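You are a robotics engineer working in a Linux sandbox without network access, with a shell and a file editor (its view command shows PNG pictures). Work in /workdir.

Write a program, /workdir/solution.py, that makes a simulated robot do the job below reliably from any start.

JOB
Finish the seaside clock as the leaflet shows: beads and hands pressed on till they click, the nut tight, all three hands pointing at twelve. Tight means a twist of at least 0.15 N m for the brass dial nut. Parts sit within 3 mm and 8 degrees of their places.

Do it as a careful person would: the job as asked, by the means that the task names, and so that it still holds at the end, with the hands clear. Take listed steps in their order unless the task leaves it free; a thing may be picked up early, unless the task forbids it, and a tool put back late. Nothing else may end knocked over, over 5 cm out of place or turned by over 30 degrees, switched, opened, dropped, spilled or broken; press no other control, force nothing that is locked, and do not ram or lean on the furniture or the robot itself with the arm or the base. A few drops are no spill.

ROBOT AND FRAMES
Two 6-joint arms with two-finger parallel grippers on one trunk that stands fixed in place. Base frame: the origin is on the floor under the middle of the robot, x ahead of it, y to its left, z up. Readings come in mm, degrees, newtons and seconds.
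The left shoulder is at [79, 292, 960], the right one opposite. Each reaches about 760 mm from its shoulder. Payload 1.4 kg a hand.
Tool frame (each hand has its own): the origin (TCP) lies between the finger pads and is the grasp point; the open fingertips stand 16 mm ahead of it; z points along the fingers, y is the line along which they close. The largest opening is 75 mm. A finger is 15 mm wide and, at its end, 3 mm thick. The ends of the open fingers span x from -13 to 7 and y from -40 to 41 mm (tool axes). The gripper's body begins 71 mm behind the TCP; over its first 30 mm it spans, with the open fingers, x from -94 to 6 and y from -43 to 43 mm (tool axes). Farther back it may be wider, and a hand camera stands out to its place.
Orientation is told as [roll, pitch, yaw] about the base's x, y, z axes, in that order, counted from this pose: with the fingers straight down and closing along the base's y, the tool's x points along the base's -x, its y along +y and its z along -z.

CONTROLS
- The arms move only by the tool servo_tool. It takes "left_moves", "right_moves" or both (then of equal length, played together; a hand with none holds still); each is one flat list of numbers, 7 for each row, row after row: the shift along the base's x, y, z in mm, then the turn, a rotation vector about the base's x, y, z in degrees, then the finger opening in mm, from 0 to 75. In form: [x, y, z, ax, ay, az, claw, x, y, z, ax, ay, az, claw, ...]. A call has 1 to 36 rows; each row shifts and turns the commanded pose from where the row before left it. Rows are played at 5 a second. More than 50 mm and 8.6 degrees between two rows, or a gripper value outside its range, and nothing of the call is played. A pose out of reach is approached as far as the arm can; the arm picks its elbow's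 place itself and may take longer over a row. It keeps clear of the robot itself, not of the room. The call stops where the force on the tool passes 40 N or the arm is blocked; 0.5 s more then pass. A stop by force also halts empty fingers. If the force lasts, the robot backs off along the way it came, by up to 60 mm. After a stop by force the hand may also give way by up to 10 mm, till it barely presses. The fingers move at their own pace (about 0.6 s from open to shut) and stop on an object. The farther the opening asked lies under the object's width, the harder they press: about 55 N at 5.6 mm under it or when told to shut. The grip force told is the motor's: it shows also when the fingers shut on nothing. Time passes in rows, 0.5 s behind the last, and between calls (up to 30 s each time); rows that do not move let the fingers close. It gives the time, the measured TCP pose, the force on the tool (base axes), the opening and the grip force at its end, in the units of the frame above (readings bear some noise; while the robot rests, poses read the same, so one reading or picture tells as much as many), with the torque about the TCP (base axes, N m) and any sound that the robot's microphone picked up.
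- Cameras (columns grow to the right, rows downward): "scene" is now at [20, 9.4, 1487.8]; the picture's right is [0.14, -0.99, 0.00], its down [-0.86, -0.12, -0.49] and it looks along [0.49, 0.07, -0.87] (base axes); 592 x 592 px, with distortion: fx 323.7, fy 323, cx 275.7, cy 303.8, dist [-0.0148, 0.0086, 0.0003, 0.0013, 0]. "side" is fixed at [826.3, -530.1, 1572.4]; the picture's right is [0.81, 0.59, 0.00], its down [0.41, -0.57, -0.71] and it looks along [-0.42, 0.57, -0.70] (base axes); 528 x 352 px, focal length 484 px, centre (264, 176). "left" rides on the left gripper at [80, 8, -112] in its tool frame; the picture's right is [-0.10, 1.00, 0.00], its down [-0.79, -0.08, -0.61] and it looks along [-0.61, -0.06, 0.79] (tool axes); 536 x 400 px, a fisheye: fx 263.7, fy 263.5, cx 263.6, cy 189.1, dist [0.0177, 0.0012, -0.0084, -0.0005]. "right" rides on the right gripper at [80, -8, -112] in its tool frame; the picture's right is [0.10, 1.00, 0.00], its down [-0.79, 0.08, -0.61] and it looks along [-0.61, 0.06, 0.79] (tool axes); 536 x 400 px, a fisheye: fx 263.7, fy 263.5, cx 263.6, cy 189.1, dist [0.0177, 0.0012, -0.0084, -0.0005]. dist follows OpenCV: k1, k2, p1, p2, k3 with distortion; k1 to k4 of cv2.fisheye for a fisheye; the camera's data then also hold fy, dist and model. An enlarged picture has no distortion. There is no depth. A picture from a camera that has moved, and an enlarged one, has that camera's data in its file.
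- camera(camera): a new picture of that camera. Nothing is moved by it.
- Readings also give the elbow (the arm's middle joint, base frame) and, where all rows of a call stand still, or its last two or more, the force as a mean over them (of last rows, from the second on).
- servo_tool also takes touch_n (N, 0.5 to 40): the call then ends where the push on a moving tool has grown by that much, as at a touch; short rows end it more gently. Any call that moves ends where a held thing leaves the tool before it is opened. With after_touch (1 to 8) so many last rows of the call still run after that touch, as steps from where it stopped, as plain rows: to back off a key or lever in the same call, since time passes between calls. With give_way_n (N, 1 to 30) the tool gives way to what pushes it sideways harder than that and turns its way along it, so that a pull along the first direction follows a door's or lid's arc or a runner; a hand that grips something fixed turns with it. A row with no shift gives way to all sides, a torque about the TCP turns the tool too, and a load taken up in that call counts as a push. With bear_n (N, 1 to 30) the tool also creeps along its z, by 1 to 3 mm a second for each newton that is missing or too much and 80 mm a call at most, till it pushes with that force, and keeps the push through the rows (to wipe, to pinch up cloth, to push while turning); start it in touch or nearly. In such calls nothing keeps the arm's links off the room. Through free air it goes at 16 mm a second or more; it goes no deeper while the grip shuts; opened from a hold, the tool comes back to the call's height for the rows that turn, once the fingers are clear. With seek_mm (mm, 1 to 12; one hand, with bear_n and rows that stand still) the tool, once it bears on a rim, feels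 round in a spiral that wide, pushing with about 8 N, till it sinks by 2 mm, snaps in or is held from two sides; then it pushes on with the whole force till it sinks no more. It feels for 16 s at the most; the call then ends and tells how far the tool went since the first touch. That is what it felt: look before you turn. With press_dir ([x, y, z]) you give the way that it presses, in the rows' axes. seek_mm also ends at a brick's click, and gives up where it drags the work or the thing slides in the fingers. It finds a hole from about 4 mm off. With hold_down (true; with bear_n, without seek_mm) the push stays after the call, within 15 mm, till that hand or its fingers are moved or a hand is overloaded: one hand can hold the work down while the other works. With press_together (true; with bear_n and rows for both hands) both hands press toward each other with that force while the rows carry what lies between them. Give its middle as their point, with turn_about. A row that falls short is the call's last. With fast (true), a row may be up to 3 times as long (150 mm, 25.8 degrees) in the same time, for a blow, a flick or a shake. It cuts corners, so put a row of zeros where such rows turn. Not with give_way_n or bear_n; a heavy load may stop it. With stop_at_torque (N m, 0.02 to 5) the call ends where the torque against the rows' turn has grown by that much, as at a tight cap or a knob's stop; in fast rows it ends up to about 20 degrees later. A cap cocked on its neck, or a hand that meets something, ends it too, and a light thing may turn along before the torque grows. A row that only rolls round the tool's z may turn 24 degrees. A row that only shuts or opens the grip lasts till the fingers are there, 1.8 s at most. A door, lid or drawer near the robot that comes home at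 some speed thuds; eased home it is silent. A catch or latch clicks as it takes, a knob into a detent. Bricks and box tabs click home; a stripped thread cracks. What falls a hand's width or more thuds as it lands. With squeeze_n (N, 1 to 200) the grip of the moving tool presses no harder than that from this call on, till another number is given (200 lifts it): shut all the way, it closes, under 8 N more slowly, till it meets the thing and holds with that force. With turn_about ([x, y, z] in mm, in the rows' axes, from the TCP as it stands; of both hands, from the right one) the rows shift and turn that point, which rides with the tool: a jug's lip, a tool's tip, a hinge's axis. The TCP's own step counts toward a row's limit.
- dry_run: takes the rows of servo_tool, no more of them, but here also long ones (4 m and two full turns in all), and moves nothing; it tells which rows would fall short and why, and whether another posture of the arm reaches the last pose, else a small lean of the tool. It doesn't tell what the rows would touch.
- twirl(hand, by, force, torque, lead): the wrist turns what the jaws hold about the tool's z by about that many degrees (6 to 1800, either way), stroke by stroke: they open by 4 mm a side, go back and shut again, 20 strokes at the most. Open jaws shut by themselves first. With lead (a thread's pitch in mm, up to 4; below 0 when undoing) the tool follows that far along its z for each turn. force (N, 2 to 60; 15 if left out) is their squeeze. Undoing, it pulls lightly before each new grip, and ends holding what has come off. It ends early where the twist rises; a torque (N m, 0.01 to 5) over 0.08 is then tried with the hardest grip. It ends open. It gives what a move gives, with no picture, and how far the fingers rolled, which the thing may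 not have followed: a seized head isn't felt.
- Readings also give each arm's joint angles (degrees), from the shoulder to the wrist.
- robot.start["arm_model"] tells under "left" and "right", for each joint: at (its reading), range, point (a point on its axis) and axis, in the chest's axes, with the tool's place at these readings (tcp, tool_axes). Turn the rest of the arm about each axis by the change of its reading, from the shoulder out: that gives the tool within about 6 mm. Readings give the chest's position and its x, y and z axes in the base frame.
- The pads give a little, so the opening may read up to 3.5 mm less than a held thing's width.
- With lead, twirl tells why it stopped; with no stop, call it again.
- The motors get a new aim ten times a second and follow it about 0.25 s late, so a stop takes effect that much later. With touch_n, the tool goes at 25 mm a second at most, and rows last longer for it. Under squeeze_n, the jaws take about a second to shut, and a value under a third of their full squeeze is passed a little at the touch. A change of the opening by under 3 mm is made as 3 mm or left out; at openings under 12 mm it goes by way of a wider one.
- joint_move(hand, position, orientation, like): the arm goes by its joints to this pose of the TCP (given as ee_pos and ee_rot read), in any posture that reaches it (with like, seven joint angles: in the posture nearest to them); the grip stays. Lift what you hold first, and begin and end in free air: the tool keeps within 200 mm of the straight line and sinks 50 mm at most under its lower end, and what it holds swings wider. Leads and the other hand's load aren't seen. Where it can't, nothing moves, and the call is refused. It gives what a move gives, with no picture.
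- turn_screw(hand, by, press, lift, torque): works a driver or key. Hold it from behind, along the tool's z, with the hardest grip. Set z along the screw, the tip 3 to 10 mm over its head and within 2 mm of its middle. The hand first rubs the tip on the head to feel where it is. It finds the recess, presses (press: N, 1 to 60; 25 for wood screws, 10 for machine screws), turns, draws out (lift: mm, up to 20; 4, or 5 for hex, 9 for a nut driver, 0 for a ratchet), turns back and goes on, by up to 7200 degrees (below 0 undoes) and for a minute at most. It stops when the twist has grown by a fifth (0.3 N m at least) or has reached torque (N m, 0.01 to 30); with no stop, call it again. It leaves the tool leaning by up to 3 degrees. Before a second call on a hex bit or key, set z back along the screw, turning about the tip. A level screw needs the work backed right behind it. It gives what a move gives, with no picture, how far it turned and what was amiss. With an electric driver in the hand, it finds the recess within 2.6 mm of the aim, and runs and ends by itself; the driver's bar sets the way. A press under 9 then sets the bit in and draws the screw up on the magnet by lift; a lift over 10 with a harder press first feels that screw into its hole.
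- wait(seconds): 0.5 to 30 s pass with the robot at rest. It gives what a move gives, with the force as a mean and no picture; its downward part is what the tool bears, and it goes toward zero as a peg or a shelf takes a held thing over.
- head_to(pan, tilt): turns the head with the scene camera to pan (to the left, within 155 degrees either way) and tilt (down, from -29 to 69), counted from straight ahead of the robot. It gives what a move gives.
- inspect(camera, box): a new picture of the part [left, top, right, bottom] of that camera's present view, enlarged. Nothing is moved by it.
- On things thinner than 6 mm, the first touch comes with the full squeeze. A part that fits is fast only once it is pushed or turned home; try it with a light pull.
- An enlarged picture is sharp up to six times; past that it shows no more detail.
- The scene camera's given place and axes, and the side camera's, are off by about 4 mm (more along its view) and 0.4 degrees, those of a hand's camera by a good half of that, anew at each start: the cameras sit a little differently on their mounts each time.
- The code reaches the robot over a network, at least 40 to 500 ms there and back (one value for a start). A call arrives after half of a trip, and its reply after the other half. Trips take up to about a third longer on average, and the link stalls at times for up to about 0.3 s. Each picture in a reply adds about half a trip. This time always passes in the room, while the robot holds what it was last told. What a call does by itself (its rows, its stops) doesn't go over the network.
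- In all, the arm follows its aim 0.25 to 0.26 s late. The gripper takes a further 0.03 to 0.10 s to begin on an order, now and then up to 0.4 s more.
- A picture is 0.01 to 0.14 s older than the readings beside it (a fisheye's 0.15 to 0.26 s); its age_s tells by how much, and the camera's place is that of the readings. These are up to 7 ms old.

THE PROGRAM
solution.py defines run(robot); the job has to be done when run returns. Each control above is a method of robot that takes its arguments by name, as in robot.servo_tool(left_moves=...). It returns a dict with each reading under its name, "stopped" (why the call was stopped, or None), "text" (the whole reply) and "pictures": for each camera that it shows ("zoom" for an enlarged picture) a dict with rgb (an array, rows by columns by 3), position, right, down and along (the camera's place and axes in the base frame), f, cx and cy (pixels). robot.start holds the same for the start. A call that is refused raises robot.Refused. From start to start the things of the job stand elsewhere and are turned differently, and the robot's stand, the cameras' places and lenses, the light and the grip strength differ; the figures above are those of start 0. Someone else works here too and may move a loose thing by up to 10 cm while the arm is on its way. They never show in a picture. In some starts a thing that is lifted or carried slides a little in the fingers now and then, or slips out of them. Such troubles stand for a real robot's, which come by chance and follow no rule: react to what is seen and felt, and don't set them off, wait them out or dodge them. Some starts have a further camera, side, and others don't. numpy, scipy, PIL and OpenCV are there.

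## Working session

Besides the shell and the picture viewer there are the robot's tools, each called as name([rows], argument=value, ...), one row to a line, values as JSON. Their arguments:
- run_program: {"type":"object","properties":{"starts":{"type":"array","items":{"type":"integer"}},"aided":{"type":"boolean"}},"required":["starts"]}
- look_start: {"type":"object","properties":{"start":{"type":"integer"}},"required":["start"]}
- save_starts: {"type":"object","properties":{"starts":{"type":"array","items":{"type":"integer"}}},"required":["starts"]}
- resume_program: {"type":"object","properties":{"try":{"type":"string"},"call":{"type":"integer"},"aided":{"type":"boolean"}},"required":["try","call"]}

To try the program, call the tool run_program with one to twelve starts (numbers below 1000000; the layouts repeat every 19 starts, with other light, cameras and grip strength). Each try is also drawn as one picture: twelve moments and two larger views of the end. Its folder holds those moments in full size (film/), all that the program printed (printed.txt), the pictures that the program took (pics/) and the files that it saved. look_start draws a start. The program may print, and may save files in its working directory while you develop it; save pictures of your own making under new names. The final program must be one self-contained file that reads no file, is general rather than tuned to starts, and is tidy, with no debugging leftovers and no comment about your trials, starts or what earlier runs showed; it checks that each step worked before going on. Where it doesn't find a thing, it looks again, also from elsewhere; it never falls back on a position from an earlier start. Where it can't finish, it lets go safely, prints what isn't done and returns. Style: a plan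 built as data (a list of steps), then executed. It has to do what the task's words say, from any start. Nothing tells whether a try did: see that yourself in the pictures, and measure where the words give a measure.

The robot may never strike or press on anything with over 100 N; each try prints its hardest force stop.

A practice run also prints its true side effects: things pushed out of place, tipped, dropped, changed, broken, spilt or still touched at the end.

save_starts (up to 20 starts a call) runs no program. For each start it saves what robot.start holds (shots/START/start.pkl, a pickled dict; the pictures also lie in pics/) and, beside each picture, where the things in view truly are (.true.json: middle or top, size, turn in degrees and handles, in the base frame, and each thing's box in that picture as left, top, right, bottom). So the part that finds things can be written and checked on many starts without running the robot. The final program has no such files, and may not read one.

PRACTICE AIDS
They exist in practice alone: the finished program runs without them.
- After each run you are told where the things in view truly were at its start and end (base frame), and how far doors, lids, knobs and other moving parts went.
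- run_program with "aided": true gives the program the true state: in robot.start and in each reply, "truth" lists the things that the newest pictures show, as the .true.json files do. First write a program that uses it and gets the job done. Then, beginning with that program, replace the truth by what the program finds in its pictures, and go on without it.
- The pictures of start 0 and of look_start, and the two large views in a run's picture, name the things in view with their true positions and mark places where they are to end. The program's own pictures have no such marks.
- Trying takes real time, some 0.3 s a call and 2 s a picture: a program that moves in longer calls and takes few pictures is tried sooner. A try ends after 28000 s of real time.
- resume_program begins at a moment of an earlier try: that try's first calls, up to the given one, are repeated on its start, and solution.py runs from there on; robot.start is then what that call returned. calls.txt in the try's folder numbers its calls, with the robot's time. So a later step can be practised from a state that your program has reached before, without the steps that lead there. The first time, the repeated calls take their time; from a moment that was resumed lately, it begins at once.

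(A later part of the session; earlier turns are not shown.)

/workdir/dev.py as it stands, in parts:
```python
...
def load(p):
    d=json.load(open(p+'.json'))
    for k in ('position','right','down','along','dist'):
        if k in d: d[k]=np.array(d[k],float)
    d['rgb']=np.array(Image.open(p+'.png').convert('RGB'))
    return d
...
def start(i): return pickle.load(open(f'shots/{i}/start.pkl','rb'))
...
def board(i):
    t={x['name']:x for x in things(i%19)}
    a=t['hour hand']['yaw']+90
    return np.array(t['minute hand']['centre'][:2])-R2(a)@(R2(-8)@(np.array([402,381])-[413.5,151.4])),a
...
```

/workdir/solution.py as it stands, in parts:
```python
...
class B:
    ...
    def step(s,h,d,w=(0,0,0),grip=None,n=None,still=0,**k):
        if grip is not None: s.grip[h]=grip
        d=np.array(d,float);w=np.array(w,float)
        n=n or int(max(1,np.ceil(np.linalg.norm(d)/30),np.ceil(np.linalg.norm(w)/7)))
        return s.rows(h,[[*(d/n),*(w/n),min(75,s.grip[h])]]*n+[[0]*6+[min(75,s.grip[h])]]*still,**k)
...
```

View /workdir/pics/a.png

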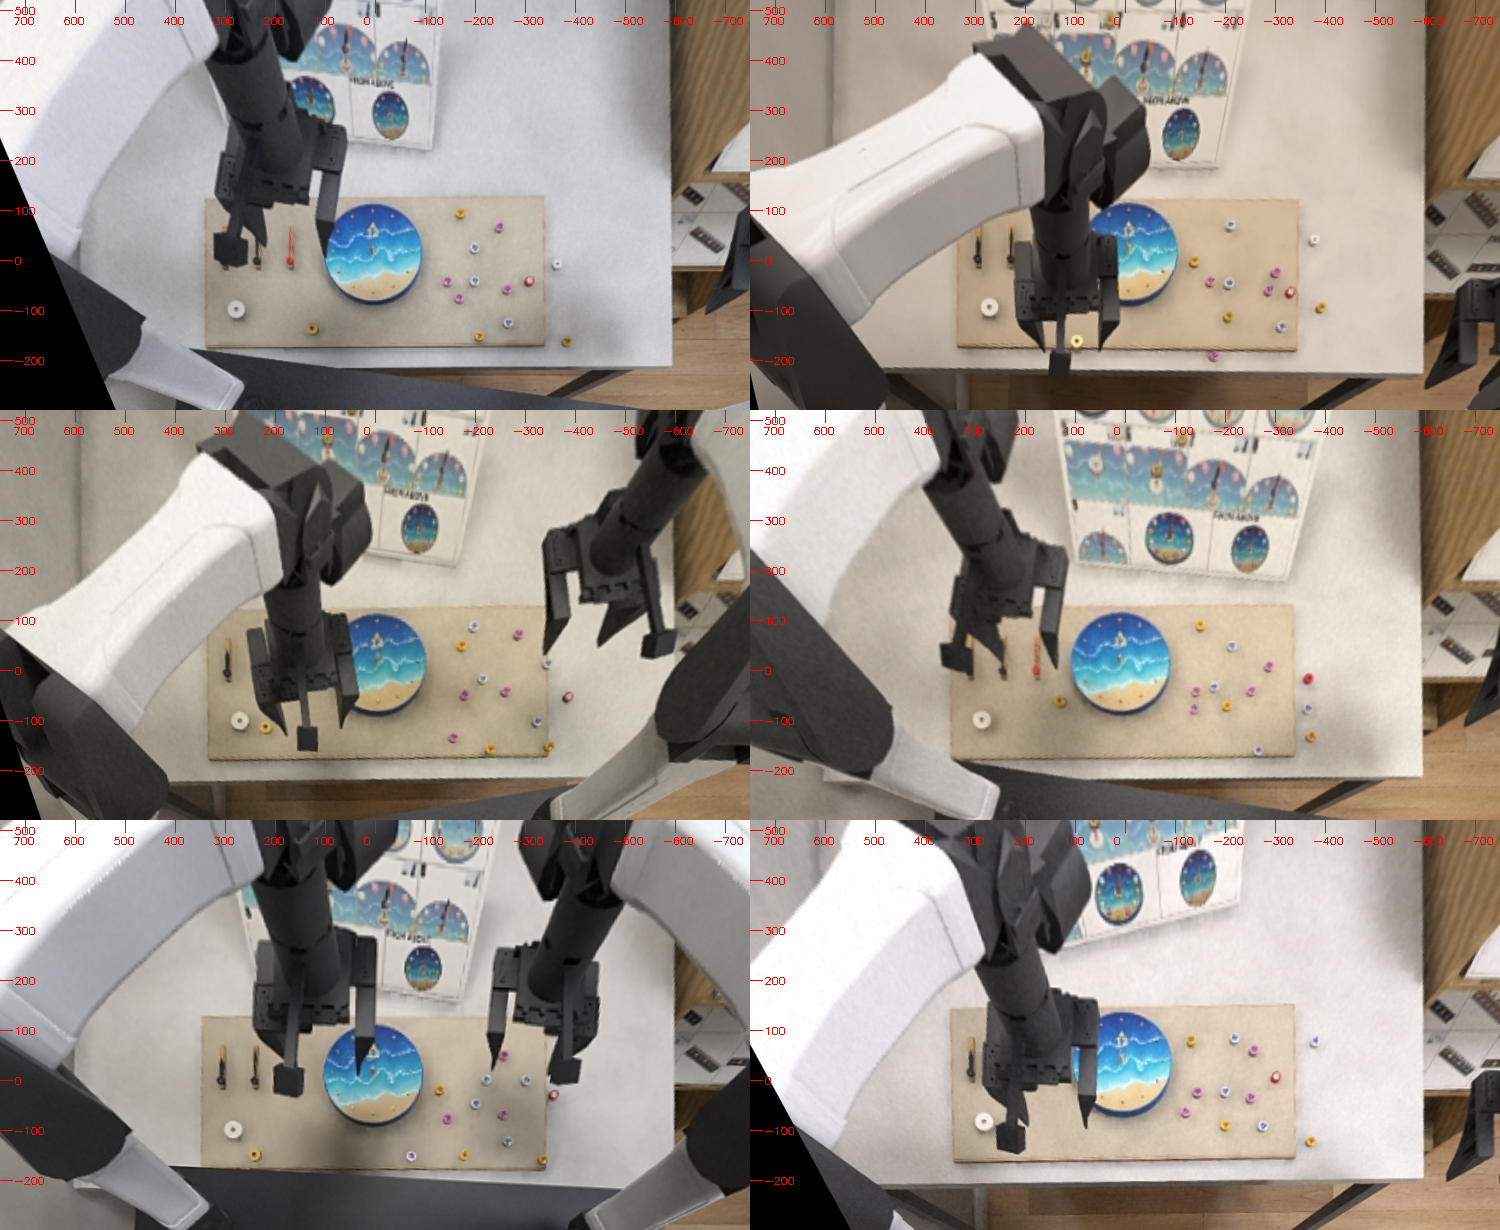

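```bash
cd /workdir; mkdir -p src; cat > src/a_geom.py <<'E'
import cv2
import numpy as np
from scipy import ndimage
from scipy.optimize import least_squares
from scipy.spatial.transform import Rotation

UP = np.array([0.0, 0.0, 1.0])
TOOL_DOWN = np.diag([-1.0, 1.0, -1.0])
HANDS = ("left", "right")


# ---------------------------------------------------------------- geometry

def turn(vector):
    """Rotation matrix of a rotation vector in degrees."""
    return Rotation.from_rotvec(np.radians(vector)).as_matrix()


def turn_vector(matrix):
    return np.degrees(Rotation.from_matrix(matrix).as_rotvec())


def unit(v):
    return np.asarray(v, float) / max(np.linalg.norm(v), 1e-9)


def wrap(angle):
    return (angle + 180.0) % 360.0 - 180.0


def heading_of(v):
    return float(np.degrees(np.arctan2(v[1], v[0])))


def level(heading):
    return np.array([np.cos(np.radians(heading)), np.sin(np.radians(heading)), 0.0])


def angle_between(a, b):
    return float(np.degrees(np.arccos(np.clip(unit(a) @ unit(b), -1, 1))))


def attitude(heading, tilt):
    """Tool axes with the fingers leaning from straight down by tilt toward heading."""
    return turn([0, 0, heading]) @ turn([0, -tilt, 0]) @ TOOL_DOWN


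def pose(position, axes=np.eye(3)):
    T = np.eye(4)
    T[:3, :3], T[:3, 3] = axes, position
    return T


def inverse(T):
    return pose(-T[:3, :3].T @ T[:3, 3], T[:3, :3].T)


def apply(T, points):
    return np.asarray(points, float) @ T[:3, :3].T + T[:3, 3]


def shifted(T, shift):
    return pose(T[:3, 3] + shift, T[:3, :3])


def difference(goal, now):
    """Shift and rotation vector that lead from one pose to another."""
    return np.r_[goal[:3, 3] - now[:3, 3], turn_vector(goal[:3, :3] @ now[:3, :3].T)]


def stepped(T, step):
    return pose(T[:3, 3] + step[:3], turn(step[3:]) @ T[:3, :3])


# -------------------------------------------------------------- kinematics

SHOULDER = {"left": np.array([60.0, 300.0, 960.0]), "right": np.array([60.0, -300.0, 960.0])}
LINKS = np.array([[0, 0, 0], [20, 0, 0], [0, 0, 264], [245, 0, 60], [0, 0, -74], [0, 0, 0]], float)
JOINT_AXES = np.array([[0, 0, 1], [0, 1, 0], [0, 1, 0], [0, 1, 0], [1, 0, 0], [0, 0, 1]], float)
JOINT_ZERO = np.array([0, 0, 90, 90, 0, 0], float)
JOINT_LOW = np.array([-148, -88, 2, -88, -88, -118], float)
JOINT_HIGH = np.array([148, 118, 175, 88, 88, 118], float)
FLANGE = pose([-44, 0, -166.3], TOOL_DOWN)


def chain(hand, q):
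    """Frames of the six joints and of the tool."""
    T, frames = pose(SHOULDER[hand]), []
    for link, R in zip(LINKS, turn(JOINT_AXES * (q - JOINT_ZERO)[:, None])):
        T = T @ pose(link, R)
        frames.append(T)
    return frames + [T @ FLANGE]


def forward(hand, q):
    return chain(hand, q)[-1]


def joints_for(hand, T):
    """Elbow-up joint angles for a tool pose, and by how many mm the arm is longer than needed."""
    wrist = T @ inverse(FLANGE)
    centre = wrist[:3, 3] - SHOULDER[hand]
    yaw = heading_of(centre)
    back = turn([0, 0, -yaw])
    centre, R = back @ centre, back @ wrist[:3, :3]
    pitch = np.arctan2(R[0, 2], R[2, 2])
    side = -np.arcsin(np.clip(R[1, 2], -1, 1))
    roll = np.arctan2(R[1, 0], R[1, 1])
    x = centre[0] - LINKS[4, 2] * np.sin(pitch) - LINKS[1, 0]
    z = centre[2] - LINKS[4, 2] * np.cos(pitch)
    upper, fore, span = LINKS[2, 2], np.linalg.norm(LINKS[3]), np.hypot(x, z)
    bend = np.arccos(np.clip((span ** 2 - upper ** 2 - fore ** 2) / (2 * upper * fore), -1, 1))
    shoulder = np.arctan2(x, z) - np.arctan2(fore * np.sin(bend), upper + fore * np.cos(bend))
    elbow = bend - np.arctan2(LINKS[3, 0], LINKS[3, 2])
    q = np.degrees([0, shoulder, elbow, pitch - shoulder - elbow, side, roll]) + JOINT_ZERO
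    q[0] = yaw
    return q, upper + fore - span


def radial(hand, point):
    """Heading and level distance of a point from an arm's foot."""
    d = np.asarray(point)[:2] - SHOULDER[hand][:2]
    return heading_of(d), float(np.linalg.norm(d))

E
cat > src/b_view.py <<'E'

# ---------------------------------------------------------------- pictures

class View:
    """A picture with its lens and its camera's pose."""

    def __init__(self, picture):
        self.rgb = np.asarray(picture["rgb"])[..., :3]
        axes = np.array([picture["right"], picture["down"], picture["along"]], float).T
        self.T = pose(picture["position"], Rotation.from_matrix(axes).as_matrix())
        self.f = np.array([picture["f"], picture.get("fy", picture["f"])], float)
        self.centre = np.array([picture["cx"], picture["cy"]], float)
        self.model = picture.get("model") if picture.get("dist") is not None else None
        self.dist = np.asarray(picture["dist"], float) if self.model else None

    @property
    def eye(self):
        return self.T[:3, 3]

    def project(self, points, T=None):
        T = self.T if T is None else T
        X = (np.asarray(points, float) - T[:3, 3]) @ T[:3, :3]
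        if self.model == "fisheye":
            r = np.maximum(np.hypot(X[..., 0], X[..., 1]), 1e-9)
            a = np.arctan2(r, X[..., 2])
            xy = X[..., :2] * (a * np.polyval(np.r_[self.dist[3::-1], 1], a * a) / r)[..., None]
        else:
            xy = X[..., :2] / np.maximum(X[..., 2:], 1e-3)
            if self.model:
                k1, k2, p1, p2, k3 = self.dist[:5]
                x, y = xy[..., 0], xy[..., 1]
                r2 = np.minimum(x * x + y * y, 4.0)
                gain = 1 + r2 * (k1 + r2 * (k2 + r2 * k3))
                xy = np.stack([x * gain + 2 * p1 * x * y + p2 * (r2 + 2 * x * x),
                               y * gain + p1 * (r2 + 2 * y * y) + 2 * p2 * x * y], -1)
        return xy * self.f + self.centre - 0.5

    def inside(self, uv, margin=0):
        h, w = self.rgb.shape[:2]
        return ((uv[..., 0] >= margin) & (uv[..., 0] <= w - 1 - margin)
                & (uv[..., 1] >= margin) & (uv[..., 1] <= h - 1 - margin))

    def on_level(self, uv, z):
        """Where pixels of an enlarged picture meet the level plane at height z."""
        xy = (np.asarray(uv, float) + 0.5 - self.centre) / self.f
        rays = np.concatenate([xy, np.ones_like(xy[..., :1])], -1) @ self.T[:3, :3].T
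        return self.eye + rays * (z - self.eye[2]) / rays[..., 2:]

    def sample(self, points, image=None, T=None):
        """The picture's values at a two-dimensional array of points in space."""
        uv = self.project(points, T).astype(np.float32)
        image = self.rgb if image is None else image
        return cv2.remap(image, uv[..., 0], uv[..., 1], cv2.INTER_LINEAR, borderMode=cv2.BORDER_REPLICATE)

E
cat > src/x_exp.py <<'E'
import pickle
class X:
    def __init__(s,robot):
        s.robot=robot; s.r=robot.start; s.grip={h:min(75,s.r[h+'_grip_width']) for h in HANDS}; s.log=[]
        s.cmd={h:s.read(h) for h in HANDS}
        s.mount={h:inverse(s.read(h))@View(s.r['pictures'][h]).T for h in HANDS}
        s.lens={c:View(p) for c,p in s.r['pictures'].items()}
    def read(s,h): return pose(s.r[h+'_ee_pos'],Rotation.from_euler('xyz',s.r[h+'_ee_rot'],degrees=True).as_matrix()@TOOL_DOWN)
    def show(s,h,tag=''):
        r=s.r
        print(tag,r['time_s'],r[h+'_ee_pos'],r[h+'_ee_rot'],'F',r[h+'_force'],'g',r[h+'_grip_width'],r[h+'_grasp_force'],r['stopped'] or '',[ (k,v) for k,v in r.items() if not any(x in k for x in ('_ee_','_force','torque','grip_w','joint angles','joints allow','elbow','chest','head pan','time_s','stopped','text','pictures','truth'))])
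    def go(s,h,T,grip=None,still=0,mm=35,**k):
        if grip is not None: s.grip[h]=grip
        d=difference(T,s.cmd[h]); n=int(max(1,np.ceil(np.linalg.norm(d[:3])/mm),np.ceil(np.linalg.norm(d[3:])/7)))
        s.r=s.robot.servo_tool(**{h+'_moves':[float(x) for x in [*(d/n),s.grip[h]]*n+([0]*6+[s.grip[h]])*still]},**k)
        s.cmd[h]=T
        if s.r['stopped'] or any('reach' in k for k in s.r): s.show(h,'!!'); s.cmd[h]=s.read(h)
    def zoom(s,c,P,rad):
        v=s.lens[c]; T=s.read(c)@s.mount[c] if c in HANDS else v.T
        uv=v.project(P,T); half=v.f[0]*np.arctan(rad/np.linalg.norm(P-T[:3,3])); H,W=v.rgb.shape[:2]
        half=min(half,130)
        uv=np.clip(uv,[half,half],[W-half,H-half])
        p=s.robot.inspect(camera=c,box=[int(x) for x in (*(uv-half),*(uv+half))])['pictures']['zoom']
        s.log.append(dict(cam=c,pic=p,r={k:v for k,v in s.r.items() if k not in('pictures','arm_model')},cmd=dict(s.cmd)))
        return View(p)
    def park(s,h):
        a=10 if h=='left' else -10
        s.go(h,pose(np.r_[(SHOULDER[h]+level(a)*240)[:2],930],attitude(a,10)))
    def dial(s):
        v=View(s.robot.camera(camera='scene')['pictures']['scene'])
        g=np.stack(np.meshgrid(np.arange(200,750,3.),np.arange(-350,400,3.),[769.],indexing='ij'),-1)[:,:,0]
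        im=v.sample(g).astype(float); m=(im[...,2]>im[...,0]+45)
        lab,n=ndimage.label(m); k=np.argmax(np.bincount(lab.ravel())[1:])+1
        c,r=cv2.minEnclosingCircle(g[lab==k][:,:2].astype(np.float32)); print(c,r)
        return np.r_[c,769.]
E
cat src/a_geom.py src/b_view.py src/x_exp.py > solution.py; cat >> solution.py <<'E'
def run(robot):
    x=X(robot)
    for h in HANDS: x.park(h)
    D=x.dial(); x.zoom('scene',D,115)
    rng=np.random.default_rng(1)
    for h in HANDS:
        n=0
        while n<22:
            a,r=radial(h,D)
            P=D+level(a)*rng.uniform(-220,50)+level(a+90)*rng.uniform(-80,80)+UP*rng.uniform(75,130)
            a,r=radial(h,P)
            T=pose(P,attitude(a+rng.uniform(-1,1)*(50 if n%3==2 else 10),rng.uniform(-15,40)))
            q,sl=joints_for(h,T)
            C=T@x.mount[h]; uv=x.lens[h].project(D,C)
            if sl<10 or (q>JOINT_HIGH-6).any() or (q<JOINT_LOW+6).any() or C[0,3]<200 or not(130<uv[0]<400 and 50<uv[1]<190): continue
            x.go(h,T,75); x.zoom(h,D,115); n+=1
            if n%5==0:
                for d in ([6,0,0],[-6,0,0],[0,6,0],[0,-6,0]):
                    x.go(h,shifted(x.cmd[h],np.array(d)*1.5)); x.zoom(h,D,115)
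        x.park(h)
    P=np.array([400,0,900.])
    x.go('left',pose(P,attitude(0,20)),grip=10)
    x.go('right',pose(P+[0,-50,10],attitude(80,40)),grip=75)
    x.zoom('right',P+[0,0,20],70);x.zoom('right',P+[0,0,-5],30)
    x.go('right',pose(P+[-110,-90,20],attitude(80,40)),grip=75)
    x.zoom('right',P+[-110,0,70],70)
    pickle.dump(dict(log=x.log,D=D,mount=x.mount),open('log.pkl','wb'))
E
python3 - <<'E'
from dev import *
import solution as S
for i in range(3):
  s=start(i)
  for h in S.HANDS:
    T=S.pose(s[h+'_ee_pos'],Rot.from_euler('xyz',s[h+'_ee_rot'],degrees=True).as_matrix()@S.TOOL_DOWN)
    q,sl=S.joints_for(h,T); print(q.round(1),s[h+'_joint angles'],S.difference(S.forward(h,q),T).round(3))
E
```

```text
[-22.3   1.5  92.   86.3  -0.3  22.3] [22.3, 1.4, 0.0, 92.0, 86.3, 89.6, 22.3] [ 0.  0.  0. -0. -0.  0.]
[-21.2   6.1 100.5  73.5  -0.5  21. ] [-21.2, 6.0, 0.0, 100.6, 73.4, 90.5, -20.9] [-0.  0. -0.  0.  0.  0.]
[-44.5  17.5  85.6  76.5   0.3  44.3] [44.5, 17.5, 0.0, 85.6, 76.5, 90.3, 44.3] [-0.  0. -0.  0.  0.  0.]
[ 16.7  13.9  90.5  75.4   0.5 -16.6] [16.7, 13.9, 0.0, 90.4, 75.4, 89.5, 16.6] [-0. -0.  0. -0.  0.  0.]
[-27.1   8.4  97.   74.   -0.4  26.9] [27.1, 8.4, 0.0, 97.0, 74.0, 89.5, 26.9] [ 0. -0. -0. -0. -0.  0.]
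[ 44.4  18.2  75.9  85.7  -0.4 -44.2] [44.4, 18.3, 0.0, 75.8, 85.7, 90.4, 44.2] [ 0.  0. -0.  0. -0.  0.]
```

run_program(starts=[0,4,15])

```text
start 0: the program ran to its end; ended at 162 s after 164 calls; force stops 0; side effects: none; picture: runs/004_start0/film.png
truly, at the start (base frame, mm): white dial collar middle [273.0, 404.0, 761.0], turned -82.0 degrees; red flower bead middle [407.0, -160.0, 757.0], turned -82.0 degrees; pink flower bead middle [355.0, -27.0, 757.0], turned -65.0 degrees; white flower bead middle [456.0, -44.0, 757.0], turned -82.0 degrees; yellow flower bead middle [302.0, -253.0, 746.0], turned 39.0 degrees; white flower bead middle [392.0, -53.0, 757.0], turned -82.0 degrees; pink flower bead middle [505.0, -87.0, 757.0], turned -175.0 degrees; yellow flower bead middle [522.0, -8.0, 757.0], turned 152.0 degrees; pink flower bead middle [385.0, -119.0, 757.0], turned 171.0 degrees; white flower bead middle [319.0, -129.0, 757.0], turned -80.0 degrees; yellow flower bead middle [286.0, -76.0, 757.0], turned 147.0 degrees; white flower bead middle [451.0, -212.0, 746.0], turned 70.0 degrees; pink flower bead middle [385.0, 0.0, 757.0], turned -82.0 degrees; brass dial nut middle [257.0, 253.0, 755.0], turned 163.0 degrees; hour hand middle [382.0, 444.0, 762.0], turned -82.0 degrees; minute hand middle [402.0, 381.0, 762.0], turned -82.0 degrees
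truly, at the end (base frame, mm): white dial collar middle [273.0, 404.0, 761.0], turned -82.0 degrees; red flower bead middle [407.0, -160.0, 757.0], turned -82.0 degrees; pink flower bead middle [355.0, -27.0, 757.0], turned -65.0 degrees; white flower bead middle [456.0, -44.0, 757.0], turned -82.0 degrees; yellow flower bead middle [302.0, -253.0, 746.0], turned 39.0 degrees; white flower bead middle [392.0, -53.0, 757.0], turned -82.0 degrees; pink flower bead middle [505.0, -87.0, 757.0], turned -175.0 degrees; yellow flower bead middle [522.0, -8.0, 757.0], turned 152.0 degrees; pink flower bead middle [385.0, -119.0, 757.0], turned 171.0 degrees; white flower bead middle [319.0, -129.0, 757.0], turned -80.0 degrees; yellow flower bead middle [286.0, -76.0, 757.0], turned 147.0 degrees; white flower bead middle [451.0, -212.0, 746.0], turned 70.0 degrees; pink flower bead middle [385.0, 0.0, 757.0], turned -82.0 degrees; brass dial nut middle [257.0, 253.0, 755.0], turned 163.0 degrees; hour hand middle [382.0, 444.0, 762.0], turned -82.0 degrees; minute hand middle [402.0, 381.0, 762.0], turned -82.0 degrees
(413.76055908203125, 151.701416015625) 95.01773834228516
!! 160.0 [389.3, -77.3, 913.5] [2.5, -37.6, 70.4] F [1.6, -0.3, 0.3] g 74.9 0.1  [('right hand out of reach, approached as far as the arm can', 'row 13 (row 13: the arm would meet the other arm; short by 4.0 mm and 1.0 degrees)')]
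!! 161.8 [390.3, -76.8, 913.2] [2.1, -37.8, 70.9] F [2.3, -0.2, 0.7] g 74.9 0.0  [('right hand out of reach, approached as far as the arm can', 'row 1 (row 1: the arm would meet the other arm; short by 30.0 mm and 3.0 degrees)')]

start 4: the program ran to its end; ended at 160 s after 164 calls; force stops 0; side effects: none; picture: runs/004_start4/film.png
truly, at the start (base frame, mm): white dial collar middle [430.0, 323.0, 761.0], turned -102.0 degrees; red flower bead middle [327.0, -263.0, 757.0], turned -14.0 degrees; pink flower bead middle [296.0, -82.0, 757.0], turned -106.0 degrees; white flower bead middle [463.0, -179.0, 757.0], turned 74.0 degrees; yellow flower bead middle [251.0, -244.0, 757.0], turned -78.0 degrees; white flower bead middle [386.0, -147.0, 757.0], turned -102.0 degrees; pink flower bead middle [496.0, -226.0, 757.0], turned -56.0 degrees; yellow flower bead middle [523.0, -134.0, 757.0], turned 89.0 degrees; pink flower bead middle [382.0, -197.0, 757.0], turned 113.0 degrees; white flower bead middle [322.0, -202.0, 757.0], turned -167.0 degrees; yellow flower bead middle [326.0, -155.0, 757.0], turned 19.0 degrees; white flower bead middle [409.0, -309.0, 746.0], turned -31.0 degrees; pink flower bead middle [433.0, -77.0, 757.0], turned 170.0 degrees; brass dial nut middle [390.0, 274.0, 755.0], turned -84.0 degrees; hour hand middle [546.0, 323.0, 762.0], turned -102.0 degrees; minute hand middle [543.0, 258.0, 762.0], turned -102.0 degrees
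truly, at the end (base frame, mm): white dial collar middle [430.0, 323.0, 761.0], turned -102.0 degrees; red flower bead middle [327.0, -263.0, 757.0], turned -14.0 degrees; pink flower bead middle [296.0, -82.0, 757.0], turned -106.0 degrees; white flower bead middle [463.0, -179.0, 757.0], turned 74.0 degrees; yellow flower bead middle [251.0, -244.0, 757.0], turned -78.0 degrees; white flower bead middle [386.0, -147.0, 757.0], turned -102.0 degrees; pink flower bead middle [496.0, -226.0, 757.0], turned -56.0 degrees; yellow flower bead middle [523.0, -134.0, 757.0], turned 89.0 degrees; pink flower bead middle [382.0, -197.0, 757.0], turned 113.0 degrees; white flower bead middle [322.0, -202.0, 757.0], turned -167.0 degrees; yellow flower bead middle [326.0, -155.0, 757.0], turned 19.0 degrees; white flower bead middle [409.0, -309.0, 746.0], turned -31.0 degrees; pink flower bead middle [433.0, -77.0, 757.0], turned 170.0 degrees; brass dial nut middle [390.0, 274.0, 755.0], turned -84.0 degrees; hour hand middle [546.0, 323.0, 762.0], turned -102.0 degrees; minute hand middle [543.0, 258.0, 762.0], turned -102.0 degrees
(485.0, 44.619049072265625) 94.80918884277344
!! 157.3 [389.7, -78.7, 911.6] [2.3, -37.5, 70.5] F [0.0, -0.1, 0.9] g 75.0 0.1  [('right hand out of reach, approached as far as the arm can', 'row 13 (row 13: the arm would meet the other arm; short by 4.0 mm and 1.0 degrees)')]
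!! 159.1 [389.9, -77.7, 912.1] [2.1, -37.6, 70.7] F [0.3, -1.0, 0.7] g 75.0 0.1  [('right hand out of reach, approached as far as the arm can', 'row 1 (row 1: the arm would meet the other arm; short by 30.0 mm and 3.0 degrees)')]

start 15: the program ran to its end; ended at 125 s after 164 calls; force stops 0; side effects: none; picture: runs/004_start15/film.png
truly, at the start (base frame, mm): white dial collar middle [300.0, 247.0, 761.0], turned -94.0 degrees; red flower bead middle [287.0, -314.0, 757.0], turned -121.0 degrees; pink flower bead middle [230.0, -186.0, 757.0], turned 98.0 degrees; white flower bead middle [460.0, -230.0, 757.0], turned 86.0 degrees; yellow flower bead middle [231.0, -314.0, 757.0], turned -129.0 degrees; white flower bead middle [322.0, -225.0, 757.0], turned -94.0 degrees; pink flower bead middle [362.0, -286.0, 757.0], turned 1.0 degrees; yellow flower bead middle [391.0, -176.0, 757.0], turned -94.0 degrees; pink flower bead middle [318.0, -279.0, 757.0], turned -94.0 degrees; white flower bead middle [271.0, -254.0, 757.0], turned -90.0 degrees; yellow flower bead middle [237.0, -225.0, 757.0], turned 54.0 degrees; white flower bead middle [328.0, -378.0, 746.0], turned -59.0 degrees; pink flower bead middle [326.0, -171.0, 757.0], turned -94.0 degrees; brass dial nut middle [229.0, 210.0, 755.0], turned -40.0 degrees; hour hand middle [416.0, 264.0, 762.0], turned -94.0 degrees; minute hand middle [421.0, 198.0, 762.0], turned -94.0 degrees
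truly, at the end (base frame, mm): white dial collar middle [300.0, 247.0, 761.0], turned -94.0 degrees; red flower bead middle [287.0, -314.0, 757.0], turned -121.0 degrees; pink flower bead middle [230.0, -186.0, 757.0], turned 98.0 degrees; white flower bead middle [460.0, -230.0, 757.0], turned 86.0 degrees; yellow flower bead middle [231.0, -314.0, 757.0], turned -129.0 degrees; white flower bead middle [322.0, -225.0, 757.0], turned -94.0 degrees; pink flower bead middle [362.0, -286.0, 757.0], turned 1.0 degrees; yellow flower bead middle [391.0, -176.0, 757.0], turned -94.0 degrees; pink flower bead middle [318.0, -279.0, 757.0], turned -94.0 degrees; white flower bead middle [271.0, -254.0, 757.0], turned -90.0 degrees; yellow flower bead middle [237.0, -225.0, 757.0], turned 54.0 degrees; white flower bead middle [328.0, -378.0, 746.0], turned -59.0 degrees; pink flower bead middle [326.0, -171.0, 757.0], turned -94.0 degrees; brass dial nut middle [229.0, 210.0, 755.0], turned -40.0 degrees; hour hand middle [416.0, 264.0, 762.0], turned -94.0 degrees; minute hand middle [421.0, 198.0, 762.0], turned -94.0 degrees
(377.0, -27.185483932495117) 95.99381256103516
!! 123.6 [389.5, -79.0, 912.0] [2.4, -37.6, 70.3] F [1.7, -0.8, 1.1] g 75.0 0.1  [('right hand out of reach, approached as far as the arm can', 'row 13 (row 13: the arm would meet the other arm; short by 6.0 mm and 2.0 degrees)')]
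!! 124.7 [387.4, -78.1, 910.5] [2.5, -37.5, 70.4] F [2.3, -0.1, 0.4] g 75.0 0.1  [('right hand out of reach, approached as far as the arm can', 'row 1 (row 1: the arm would meet the other arm; short by 29.0 mm and 3.0 degrees)')]
```

```bash
cd /workdir; ls runs runs/004*
```

```text
runs:
002_start0
003_start0
004_start0
004_start15
004_start4

runs/004_start0:
calls.txt
film
film.png
log.pkl
pics
printed.txt
solution.py

runs/004_start15:
calls.txt
film
film.png
log.pkl
pics
printed.txt
solution.py

runs/004_start4:
calls.txt
film
film.png
log.pkl
pics
printed.txt
solution.py
```

```bash
cd /workdir; python3 - <<'E'
from dev import *
import solution as S
out=[]
for i in (0,4,15):
    L=pickle.load(open(f'runs/004_start{i}/log.pkl','rb'))
    out.append(L['log'][0]['pic']['rgb'])
L=pickle.load(open(f'runs/004_start0/log.pkl','rb'))
o2=[cv2.resize(L['log'][k]['pic']['rgb'],(592,592)) for k in (-3,-2,-1)]
Image.fromarray(np.vstack([np.hstack(out),np.hstack(o2)])).save('pics/a.png')
E
```

```text
(no output)
```

View /workdir/pics/a.png

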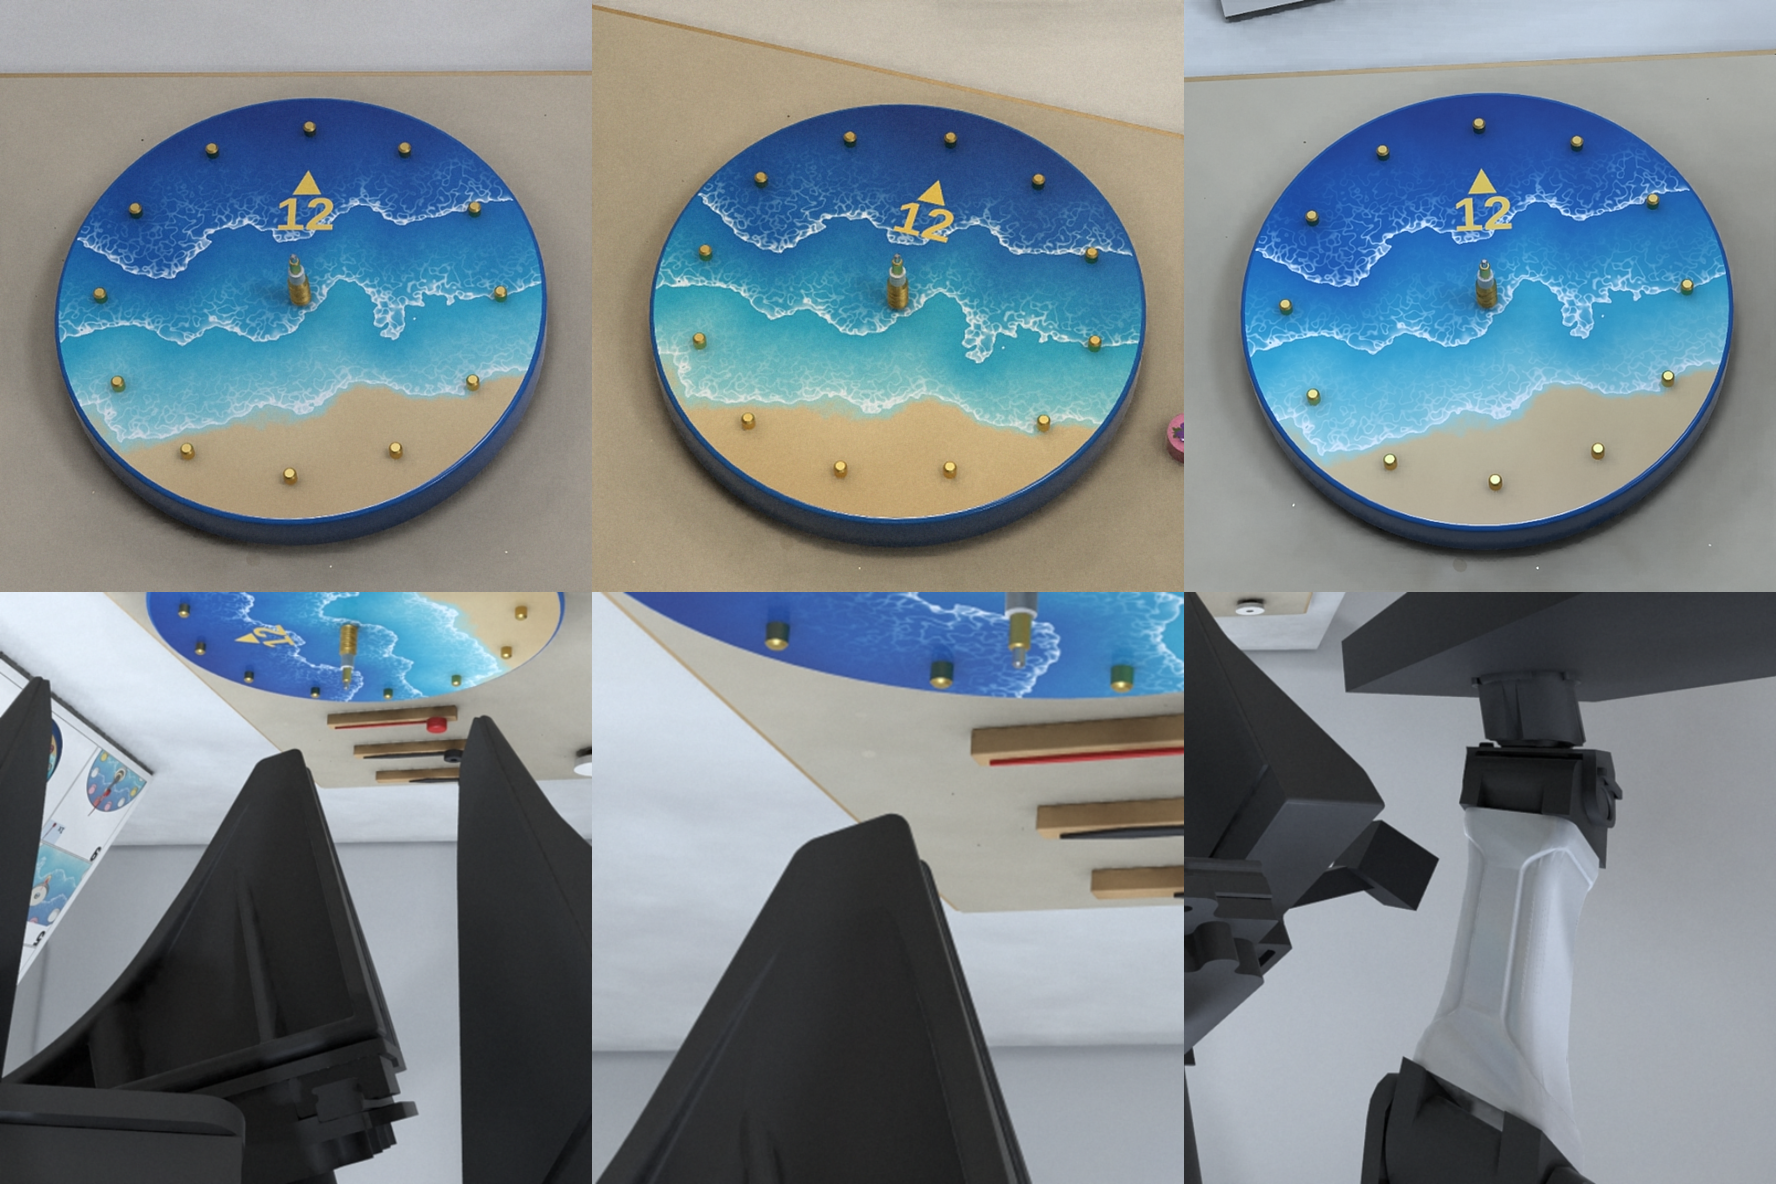

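```bash
cd /workdir; cat > src/c_dial.py <<'E'

# ------------------------------------------------------------------ dial

DIAL_Z = 769.0
DIAL_RADIUS = 95.0
PIN_CIRCLE, PIN_RADIUS, PIN_HEIGHT = 77.0, 2.5, 6.5
PRINT_STEP = 0.4


def level_grid(xs, ys, z):
    X, Y = np.meshgrid(xs, ys, indexing="ij")
    return np.stack([X, Y, np.full(X.shape, float(z))], -1)


def pin_foot(hour):
    """A pin's foot in the dial's frame: x toward twelve, z up, origin on the face."""
    return level(-30.0 * hour) * PIN_CIRCLE


def blur(image, sigma):
    return cv2.GaussianBlur(np.asarray(image, np.float32), (0, 0), sigma)


def peak(score):
    """Place of the largest value of a map, to a fraction of a cell, or None at its border."""
    i, j = np.unravel_index(np.argmax(score), score.shape)
    if not (0 < i < score.shape[0] - 1 and 0 < j < score.shape[1] - 1):
        return None
    lines = (score[i - 1:i + 2, j], score[i, j - 1:j + 2])
    return np.array([i, j]) + [0.5 * (a - c) / min(a - 2 * b + c, -1e-9) for a, b, c in lines]


def spot_dial(view):
    """Rough middle of the dial in a wide picture."""
    grid = level_grid(np.arange(150, 800, 3.0), np.arange(-450, 500, 3.0), DIAL_Z)
    rgb = view.sample(grid).astype(float)
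    labels, count = ndimage.label(ndimage.binary_closing(rgb[..., 2] > 1.25 * rgb[..., 0] + 20))
    for k in np.argsort(-np.bincount(labels.ravel())[1:])[:4]:
        points = grid[labels == k + 1][:, :2].astype(np.float32)
        centre, radius = cv2.minEnclosingCircle(points)
        if abs(radius - DIAL_RADIUS) < 12 and len(points) * 9 > 0.55 * np.pi * radius ** 2:
            return np.r_[centre, DIAL_Z]
    return None


class Dial:
    """The dial's place, and its print as the mark by which a camera finds its own pose."""

    SPAN = np.arange(-96, 96.01, PRINT_STEP)
    PATCH = 16

    def __init__(self, view, rough):
        self.T = self._find_pins(view, rough)
        self.grid = level_grid(self.SPAN, self.SPAN, 0)
        self.print = self._detail(view.sample(apply(self.T, self.grid)))
        self.patches = self._choose_patches(view)

    def point(self, local):
        return apply(self.T, local)

    @property
    def heading(self):
        return heading_of(self.T[:3, 0])

    @staticmethod
    def _find_pins(view, rough):
        span = np.arange(-110, 110.01, 0.25)
        grid = level_grid(span + rough[0], span + rough[1], DIAL_Z + PIN_HEIGHT)
        rgb = view.sample(grid).astype(np.float32)
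        bright = rgb[..., 0] + rgb[..., 1] - 0.7 * rgb[..., 2]
        cap = blur(bright, 4.5) - blur(bright, 10)
        radius = np.linalg.norm(grid[..., :2] - rough[:2], axis=-1)
        sand = (radius < 85) & (rgb[..., 0] > rgb[..., 2])
        twelve = heading_of(rough - grid[sand].mean(0)) if sand.any() else 0.0
        soft, best = blur(cap, 2), (-np.inf,)
        offsets = level_grid(np.arange(-8, 8.1, 0.5), np.arange(-8, 8.1, 0.5), 0).reshape(-1, 1, 3)
        for heading in twelve + np.arange(-15, 15, 0.5):
            pins = np.array([pin_foot(h) for h in range(12)]) @ turn([0, 0, heading]).T
            cells = np.rint((offsets + pins - span[0]) / 0.25).astype(int)
            score = np.sort(soft[cells[..., 0], cells[..., 1]], axis=1)[:, :9].mean(1)
            if score.max() > best[0]:
                best = score.max(), heading, cells[np.argmax(score)]
        found, model = [], []
        for hour, (i, j, _) in enumerate(best[2]):
            at = peak(cap[i - 6:i + 7, j - 6:j + 7])
            if at is not None:
                found.append(rough[:2] + span[0] + (at + [i - 6, j - 6]) * 0.25)
                model.append(pin_foot(hour))
        if len(found) < 9:
            raise LookupError("the dial's pins are not all in view")

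        def misfit(x):
            return ((x[3] * np.array(model) @ turn([0, 0, x[2]]).T)[:, :2] + x[:2] - found).ravel()

        x = least_squares(misfit, [*rough[:2], best[1], 1.0], loss="soft_l1", f_scale=0.15).x
        if np.median(np.abs(misfit(x))) > 0.4:
            raise LookupError("the dial's pins do not form a ring")
        Dial.dbg = x, misfit(x)
        top = np.r_[x[:2], DIAL_Z + PIN_HEIGHT]
        view.T[:3, 3] = top + (view.eye - top) / x[3]
        return pose([x[0], x[1], DIAL_Z], turn([0, 0, x[2]]))

    @staticmethod
    def _detail(rgb):
        grey = rgb.astype(np.float32) @ np.float32([0.65, 0.35, 0.0])
        return blur(grey, 1.0) - blur(grey, 5.0)

    def _choose_patches(self, view):
        eye = apply(inverse(self.T), view.eye)
        free = np.linalg.norm(self.grid, axis=-1) < 92
        for foot, height, radius in [(np.zeros(3), 36, 7)] + [(pin_foot(h), 7, 4.5) for h in range(12)]:
            for z in np.linspace(0, height, 10):
                shadow = eye + (foot + z * UP - eye) * eye[2] / (eye[2] - z)
                free &= np.linalg.norm(self.grid - shadow, axis=-1) > radius
        size = 2 * self.PATCH + 1
        corner = np.sqrt(np.maximum(cv2.cornerMinEigenVal(self.print, size - 8, 3), 0))
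        free = ndimage.minimum_filter(free, size - 6)
        good = free & (corner > 0.12 * np.percentile(corner[free], 95))
        cells = range(self.PATCH + 2, len(self.SPAN) - self.PATCH - 2, 15)
        return [(i, j) for i in cells for j in cells if good[i, j]]

    def _matches(self, view, T, reach):
        """Points of the print, and the pixels at which the picture shows them."""
        n, pad = self.PATCH, int(reach / PRINT_STEP)
        span = self.SPAN[0] + np.arange(-pad, len(self.SPAN) + pad) * PRINT_STEP
        grid = apply(self.T, level_grid(span, span, 0))
        density = view.f[0] * PRINT_STEP / np.linalg.norm(T[:3, 3] - self.T[:3, 3])
        source = blur(view.rgb, 0.35 * density) if density > 1.5 else view.rgb
        seen = self._detail(view.sample(grid, source, T))
        inside = view.inside(view.project(grid, T), 2)
        points, places = [], []
        for i, j in self.patches:
            if not inside[i + pad, j + pad]:
                continue
            score = cv2.matchTemplate(seen[i - n:i + n + 2 * pad + 1, j - n:j + n + 2 * pad + 1],
                                      self.print[i - n:i + n + 1, j - n:j + n + 1], cv2.TM_CCOEFF_NORMED)
            at = peak(score)
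            if at is not None and score.max() > 0.55:
                points.append(self.grid[i, j])
                places.append(self.grid[i, j] + np.r_[at - pad, 0] * PRINT_STEP)
        if len(points) < 8:
            return None, None
        return apply(self.T, points), apply(self.T, places)

    def locate(self, view, guess, reach=8.0):
        """The camera's true pose, its information matrix and the number of matches, or None."""
        T = guess
        for stage, search in enumerate((reach, 3.0, 1.6)):
            points, places = self._matches(view, T, search)
            if points is None:
                return None
            _, keep = cv2.findHomography(points[:, :2], places[:, :2], cv2.RANSAC, 1.2 if stage == 0 else 0.6)
            if keep is None or keep.sum() < 8:
                return None
            keep = keep.ravel() > 0
            points, rays = points[keep], (places[keep] - T[:3, 3]) @ T[:3, :3]

            def misfit(step):
                S = stepped(T, step)
                out = rays @ S[:3, :3].T
                hit = S[:3, 3] + out * (DIAL_Z - S[2, 3]) / out[:, 2:]
                return np.r_[(hit - points)[:, :2].ravel() / 0.15, difference(S, guess) / ([30] * 3 + [6] * 3)]

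            fit = least_squares(misfit, np.zeros(6), loss="soft_l1", diff_step=None, x_scale=[1] * 3 + [0.3] * 3)
            T = stepped(T, fit.x)
        self.dbg2 = np.sqrt(np.mean(fit.fun[:-6] ** 2)) * 0.15
        return T, fit.jac.T @ fit.jac / 4, len(points)

E
cat src/a_geom.py src/b_view.py src/c_dial.py > S.py
cat > t1.py <<'E'
from dev import *
import S,time
L=pickle.load(open(f'runs/004_start0/log.pkl','rb'))
e=L['log'][-2]; v=S.View(e['pic']); r=e['r']
Tl=S.pose(r['left_ee_pos'],Rot.from_euler('xyz',r['left_ee_rot'],degrees=True).as_matrix()@S.TOOL_DOWN)
v.T=S.inverse(Tl)@v.T
for p in [(795,852),(803,843),(888,814),(903,820),(912,840),(1015,1184),(597,1184),(700,1010)]:
    uv=(np.array(p)-[592,592])*536/592; d=v.T[:3,:3]@np.r_[(uv-v.centre)/v.f,1]; print((v.eye+d*(-7-v.eye[1])/d[1]).round(1))
for i in (0,4,15):
    L=pickle.load(open(f'runs/004_start{i}/log.pkl','rb'))
    t=time.time(); D=S.Dial(S.View(L['log'][0]['pic']),L['D']); print(time.time()-t,D.dbg[0].round(3),np.abs(D.dbg[1]).max().round(2),D.dbg[1].std().round(2),len(D.patches),board(i))
    res=[]
    for e in L['log'][1:-3]:
        v=S.View(e['pic']); t=time.time(); o=D.locate(v,v.T,22)
        if o is None: print('none'); continue
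        h=e['cam']; Tr=v.T@S.inverse(L['mount'][h]); Tt=o[0]@S.inverse(L['mount'][h])
        res.append((h,Tr,Tt,o[1],e['cmd'][h],e['r'],v.T,o[0]))
        if i==0 and len(res)%3==0: print(h,S.joints_for(h,Tr)[0].round(),S.difference(Tt,Tr).round(1),o[2],round(D.dbg2,2),np.sqrt(np.diag(np.linalg.inv(o[1])))[[0,2,4]].round(2),round(time.time()-t,2))
    pickle.dump(res,open(f'cal{i}.pkl','wb'))
E
python3 t1.py
```

```text
[-6.6 -7.  14. ]
[-5.5 -7.  14.6]
[ 3.6 -7.  14.1]
[ 4.8 -7.  12.9]
[ 5.  -7.  10.6]
[  3.1  -7.  -25.6]
[-36.4  -7.  -11.2]
[-21.  -7.   2.]
1.2915501594543457 [413.628 151.842   8.253   0.995] 0.4 0.2 313 (array([413.5, 151.4]), 8.0)
left [-38.  19. 109.  52.   0. -26.] [ 5.7 11.2 -1.6  3.8  0.4 -0.3] 222 0.06 [0.23 0.29 0.07] 0.47
left [-19.   6. 133.   3.  -5.  -7.] [ -0.    7.9 -10.7   2.9   2.    1. ] 306 0.06 [0.1  0.13 0.03] 0.39
left [-20.   5. 135.   3.  -6.  -7.] [  0.7   9.7 -10.9   2.8   2.1   1.1] 305 0.06 [0.1  0.13 0.03] 0.41
left [-21.  -6. 135.  21.  -4.  -7.] [ 0.3 10.4 -9.7  3.   1.8  1. ] 304 0.06 [0.12 0.19 0.03] 0.45
left [-28.   4. 125.  20.  -3.  -6.] [ 0.3  9.7 -8.4  3.4  1.4  0.6] 308 0.05 [0.12 0.17 0.04] 0.48
left [-28.   2. 127.  21.  -3.  -6.] [ 1.9 11.6 -9.2  3.4  1.5  0.9] 309 0.05 [0.11 0.17 0.04] 0.41
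left [-25.   1. 126.  23.   1.   2.] [-0.1  9.  -8.3  3.1  1.6  0.5] 307 0.05 [0.12 0.18 0.04] 0.4
left [-38.  14. 118.  46.  -1. -20.] [ 4.6 11.2 -1.8  3.8  0.4 -0.5] 192 0.06 [0.18 0.32 0.07] 0.37
left [-38.  13. 120.  45.  -1. -19.] [ 5.9 12.7 -1.9  3.8  0.4 -0.2] 183 0.06 [0.17 0.33 0.06] 0.42
left [-21.  55.  52.  80.  -4.  30.] [ 1.8  5.6 -2.6  3.3  1.6 -0.8] 308 0.06 [0.44 0.15 0.11] 0.39
left [ -7.   4. 123.  39.   1.   3.] [-2.7  4.7 -5.3  2.4  2.3 -0. ] 260 0.06 [0.18 0.23 0.04] 0.37
left [ -7.   3. 124.  39.   1.   3.] [-2.9  6.6 -5.2  2.4  2.3  0.3] 243 0.06 [0.18 0.24 0.04] 0.47
right [62. 34. 87. 41.  2.  6.] [-1.6 -1.8 -5.  -0.4 -2.7  0.3] 228 0.08 [0.18 0.22 0.03] 0.39
right [ 51.  14. 121.   9.   7.   9.] [-1.8 -3.2 -4.1 -0.6 -2.4  0. ] 293 0.09 [0.2  0.15 0.02] 0.37
right [60. 34. 91. 25. -5. -9.] [-3.6 -1.4 -5.3 -0.6 -2.4  0.1] 304 0.07 [0.14 0.14 0.02] 0.38
right [ 52.  48.  58.  67.  -3. -23.] [-4.8  2.4 -4.1 -0.7 -2.6  1. ] 261 0.05 [0.18 0.25 0.04] 0.39
right [42. 56. 46. 47. 19. 29.] [-1.9  0.7 -5.9 -0.8 -2.2  0.2] 301 0.05 [0.16 0.18 0.04] 0.4
right [46. 59. 43. 59. -0. -1.] [-2.3  0.2 -5.3 -0.9 -2.2  0.5] 302 0.06 [0.17 0.17 0.04] 0.36
right [55. 42. 76. 47. -1. -3.] [-3.  -0.7 -5.2 -0.6 -2.5  0.7] 248 0.07 [0.18 0.19 0.03] 0.39
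right [50. 30. 93. 37.  2.  6.] [-2.6 -0.9 -3.6 -0.7 -2.5  0.7] 301 0.06 [0.18 0.19 0.03] 0.38
right [45. 57. 49. 46. 18. 29.] [ 0.2 -1.7 -7.  -0.9 -2.3  0.1] 304 0.05 [0.14 0.15 0.03] 0.39
right [59. 31. 96. 26.  1.  2.] [-3.5 -1.1 -5.7 -0.6 -2.5  0.5] 270 0.08 [0.17 0.15 0.03] 0.37
right [54. 37. 82. 39. -1. -2.] [-3.8 -0.5 -4.7 -0.7 -2.5  0.5] 306 0.06 [0.16 0.17 0.03] 0.37
right [ 59.  28. 102.  15.   0.   0.] [-3.  -2.1 -5.7 -0.6 -2.4  0. ] 302 0.09 [0.15 0.14 0.02] 0.45
right [59. 40. 74. 61.  2. 26.] [ 0.6 -1.2 -3.9 -0.3 -2.5  0.7] 171 0.06 [0.26 0.34 0.05] 0.4
1.1998786926269531 [483.942  44.761 -12.294   1.009] 0.26 0.13 322 (array([475.27864023,  38.31334262]), -12.0)
1.1818294525146484 [376.973 -26.899  -4.455   0.994] 0.31 0.19 302 (array([384.5121732 , -28.97367357]), -4.0)
none
none
none
none
none
none
none
none
none
none
none
none
none
none
none
none
```

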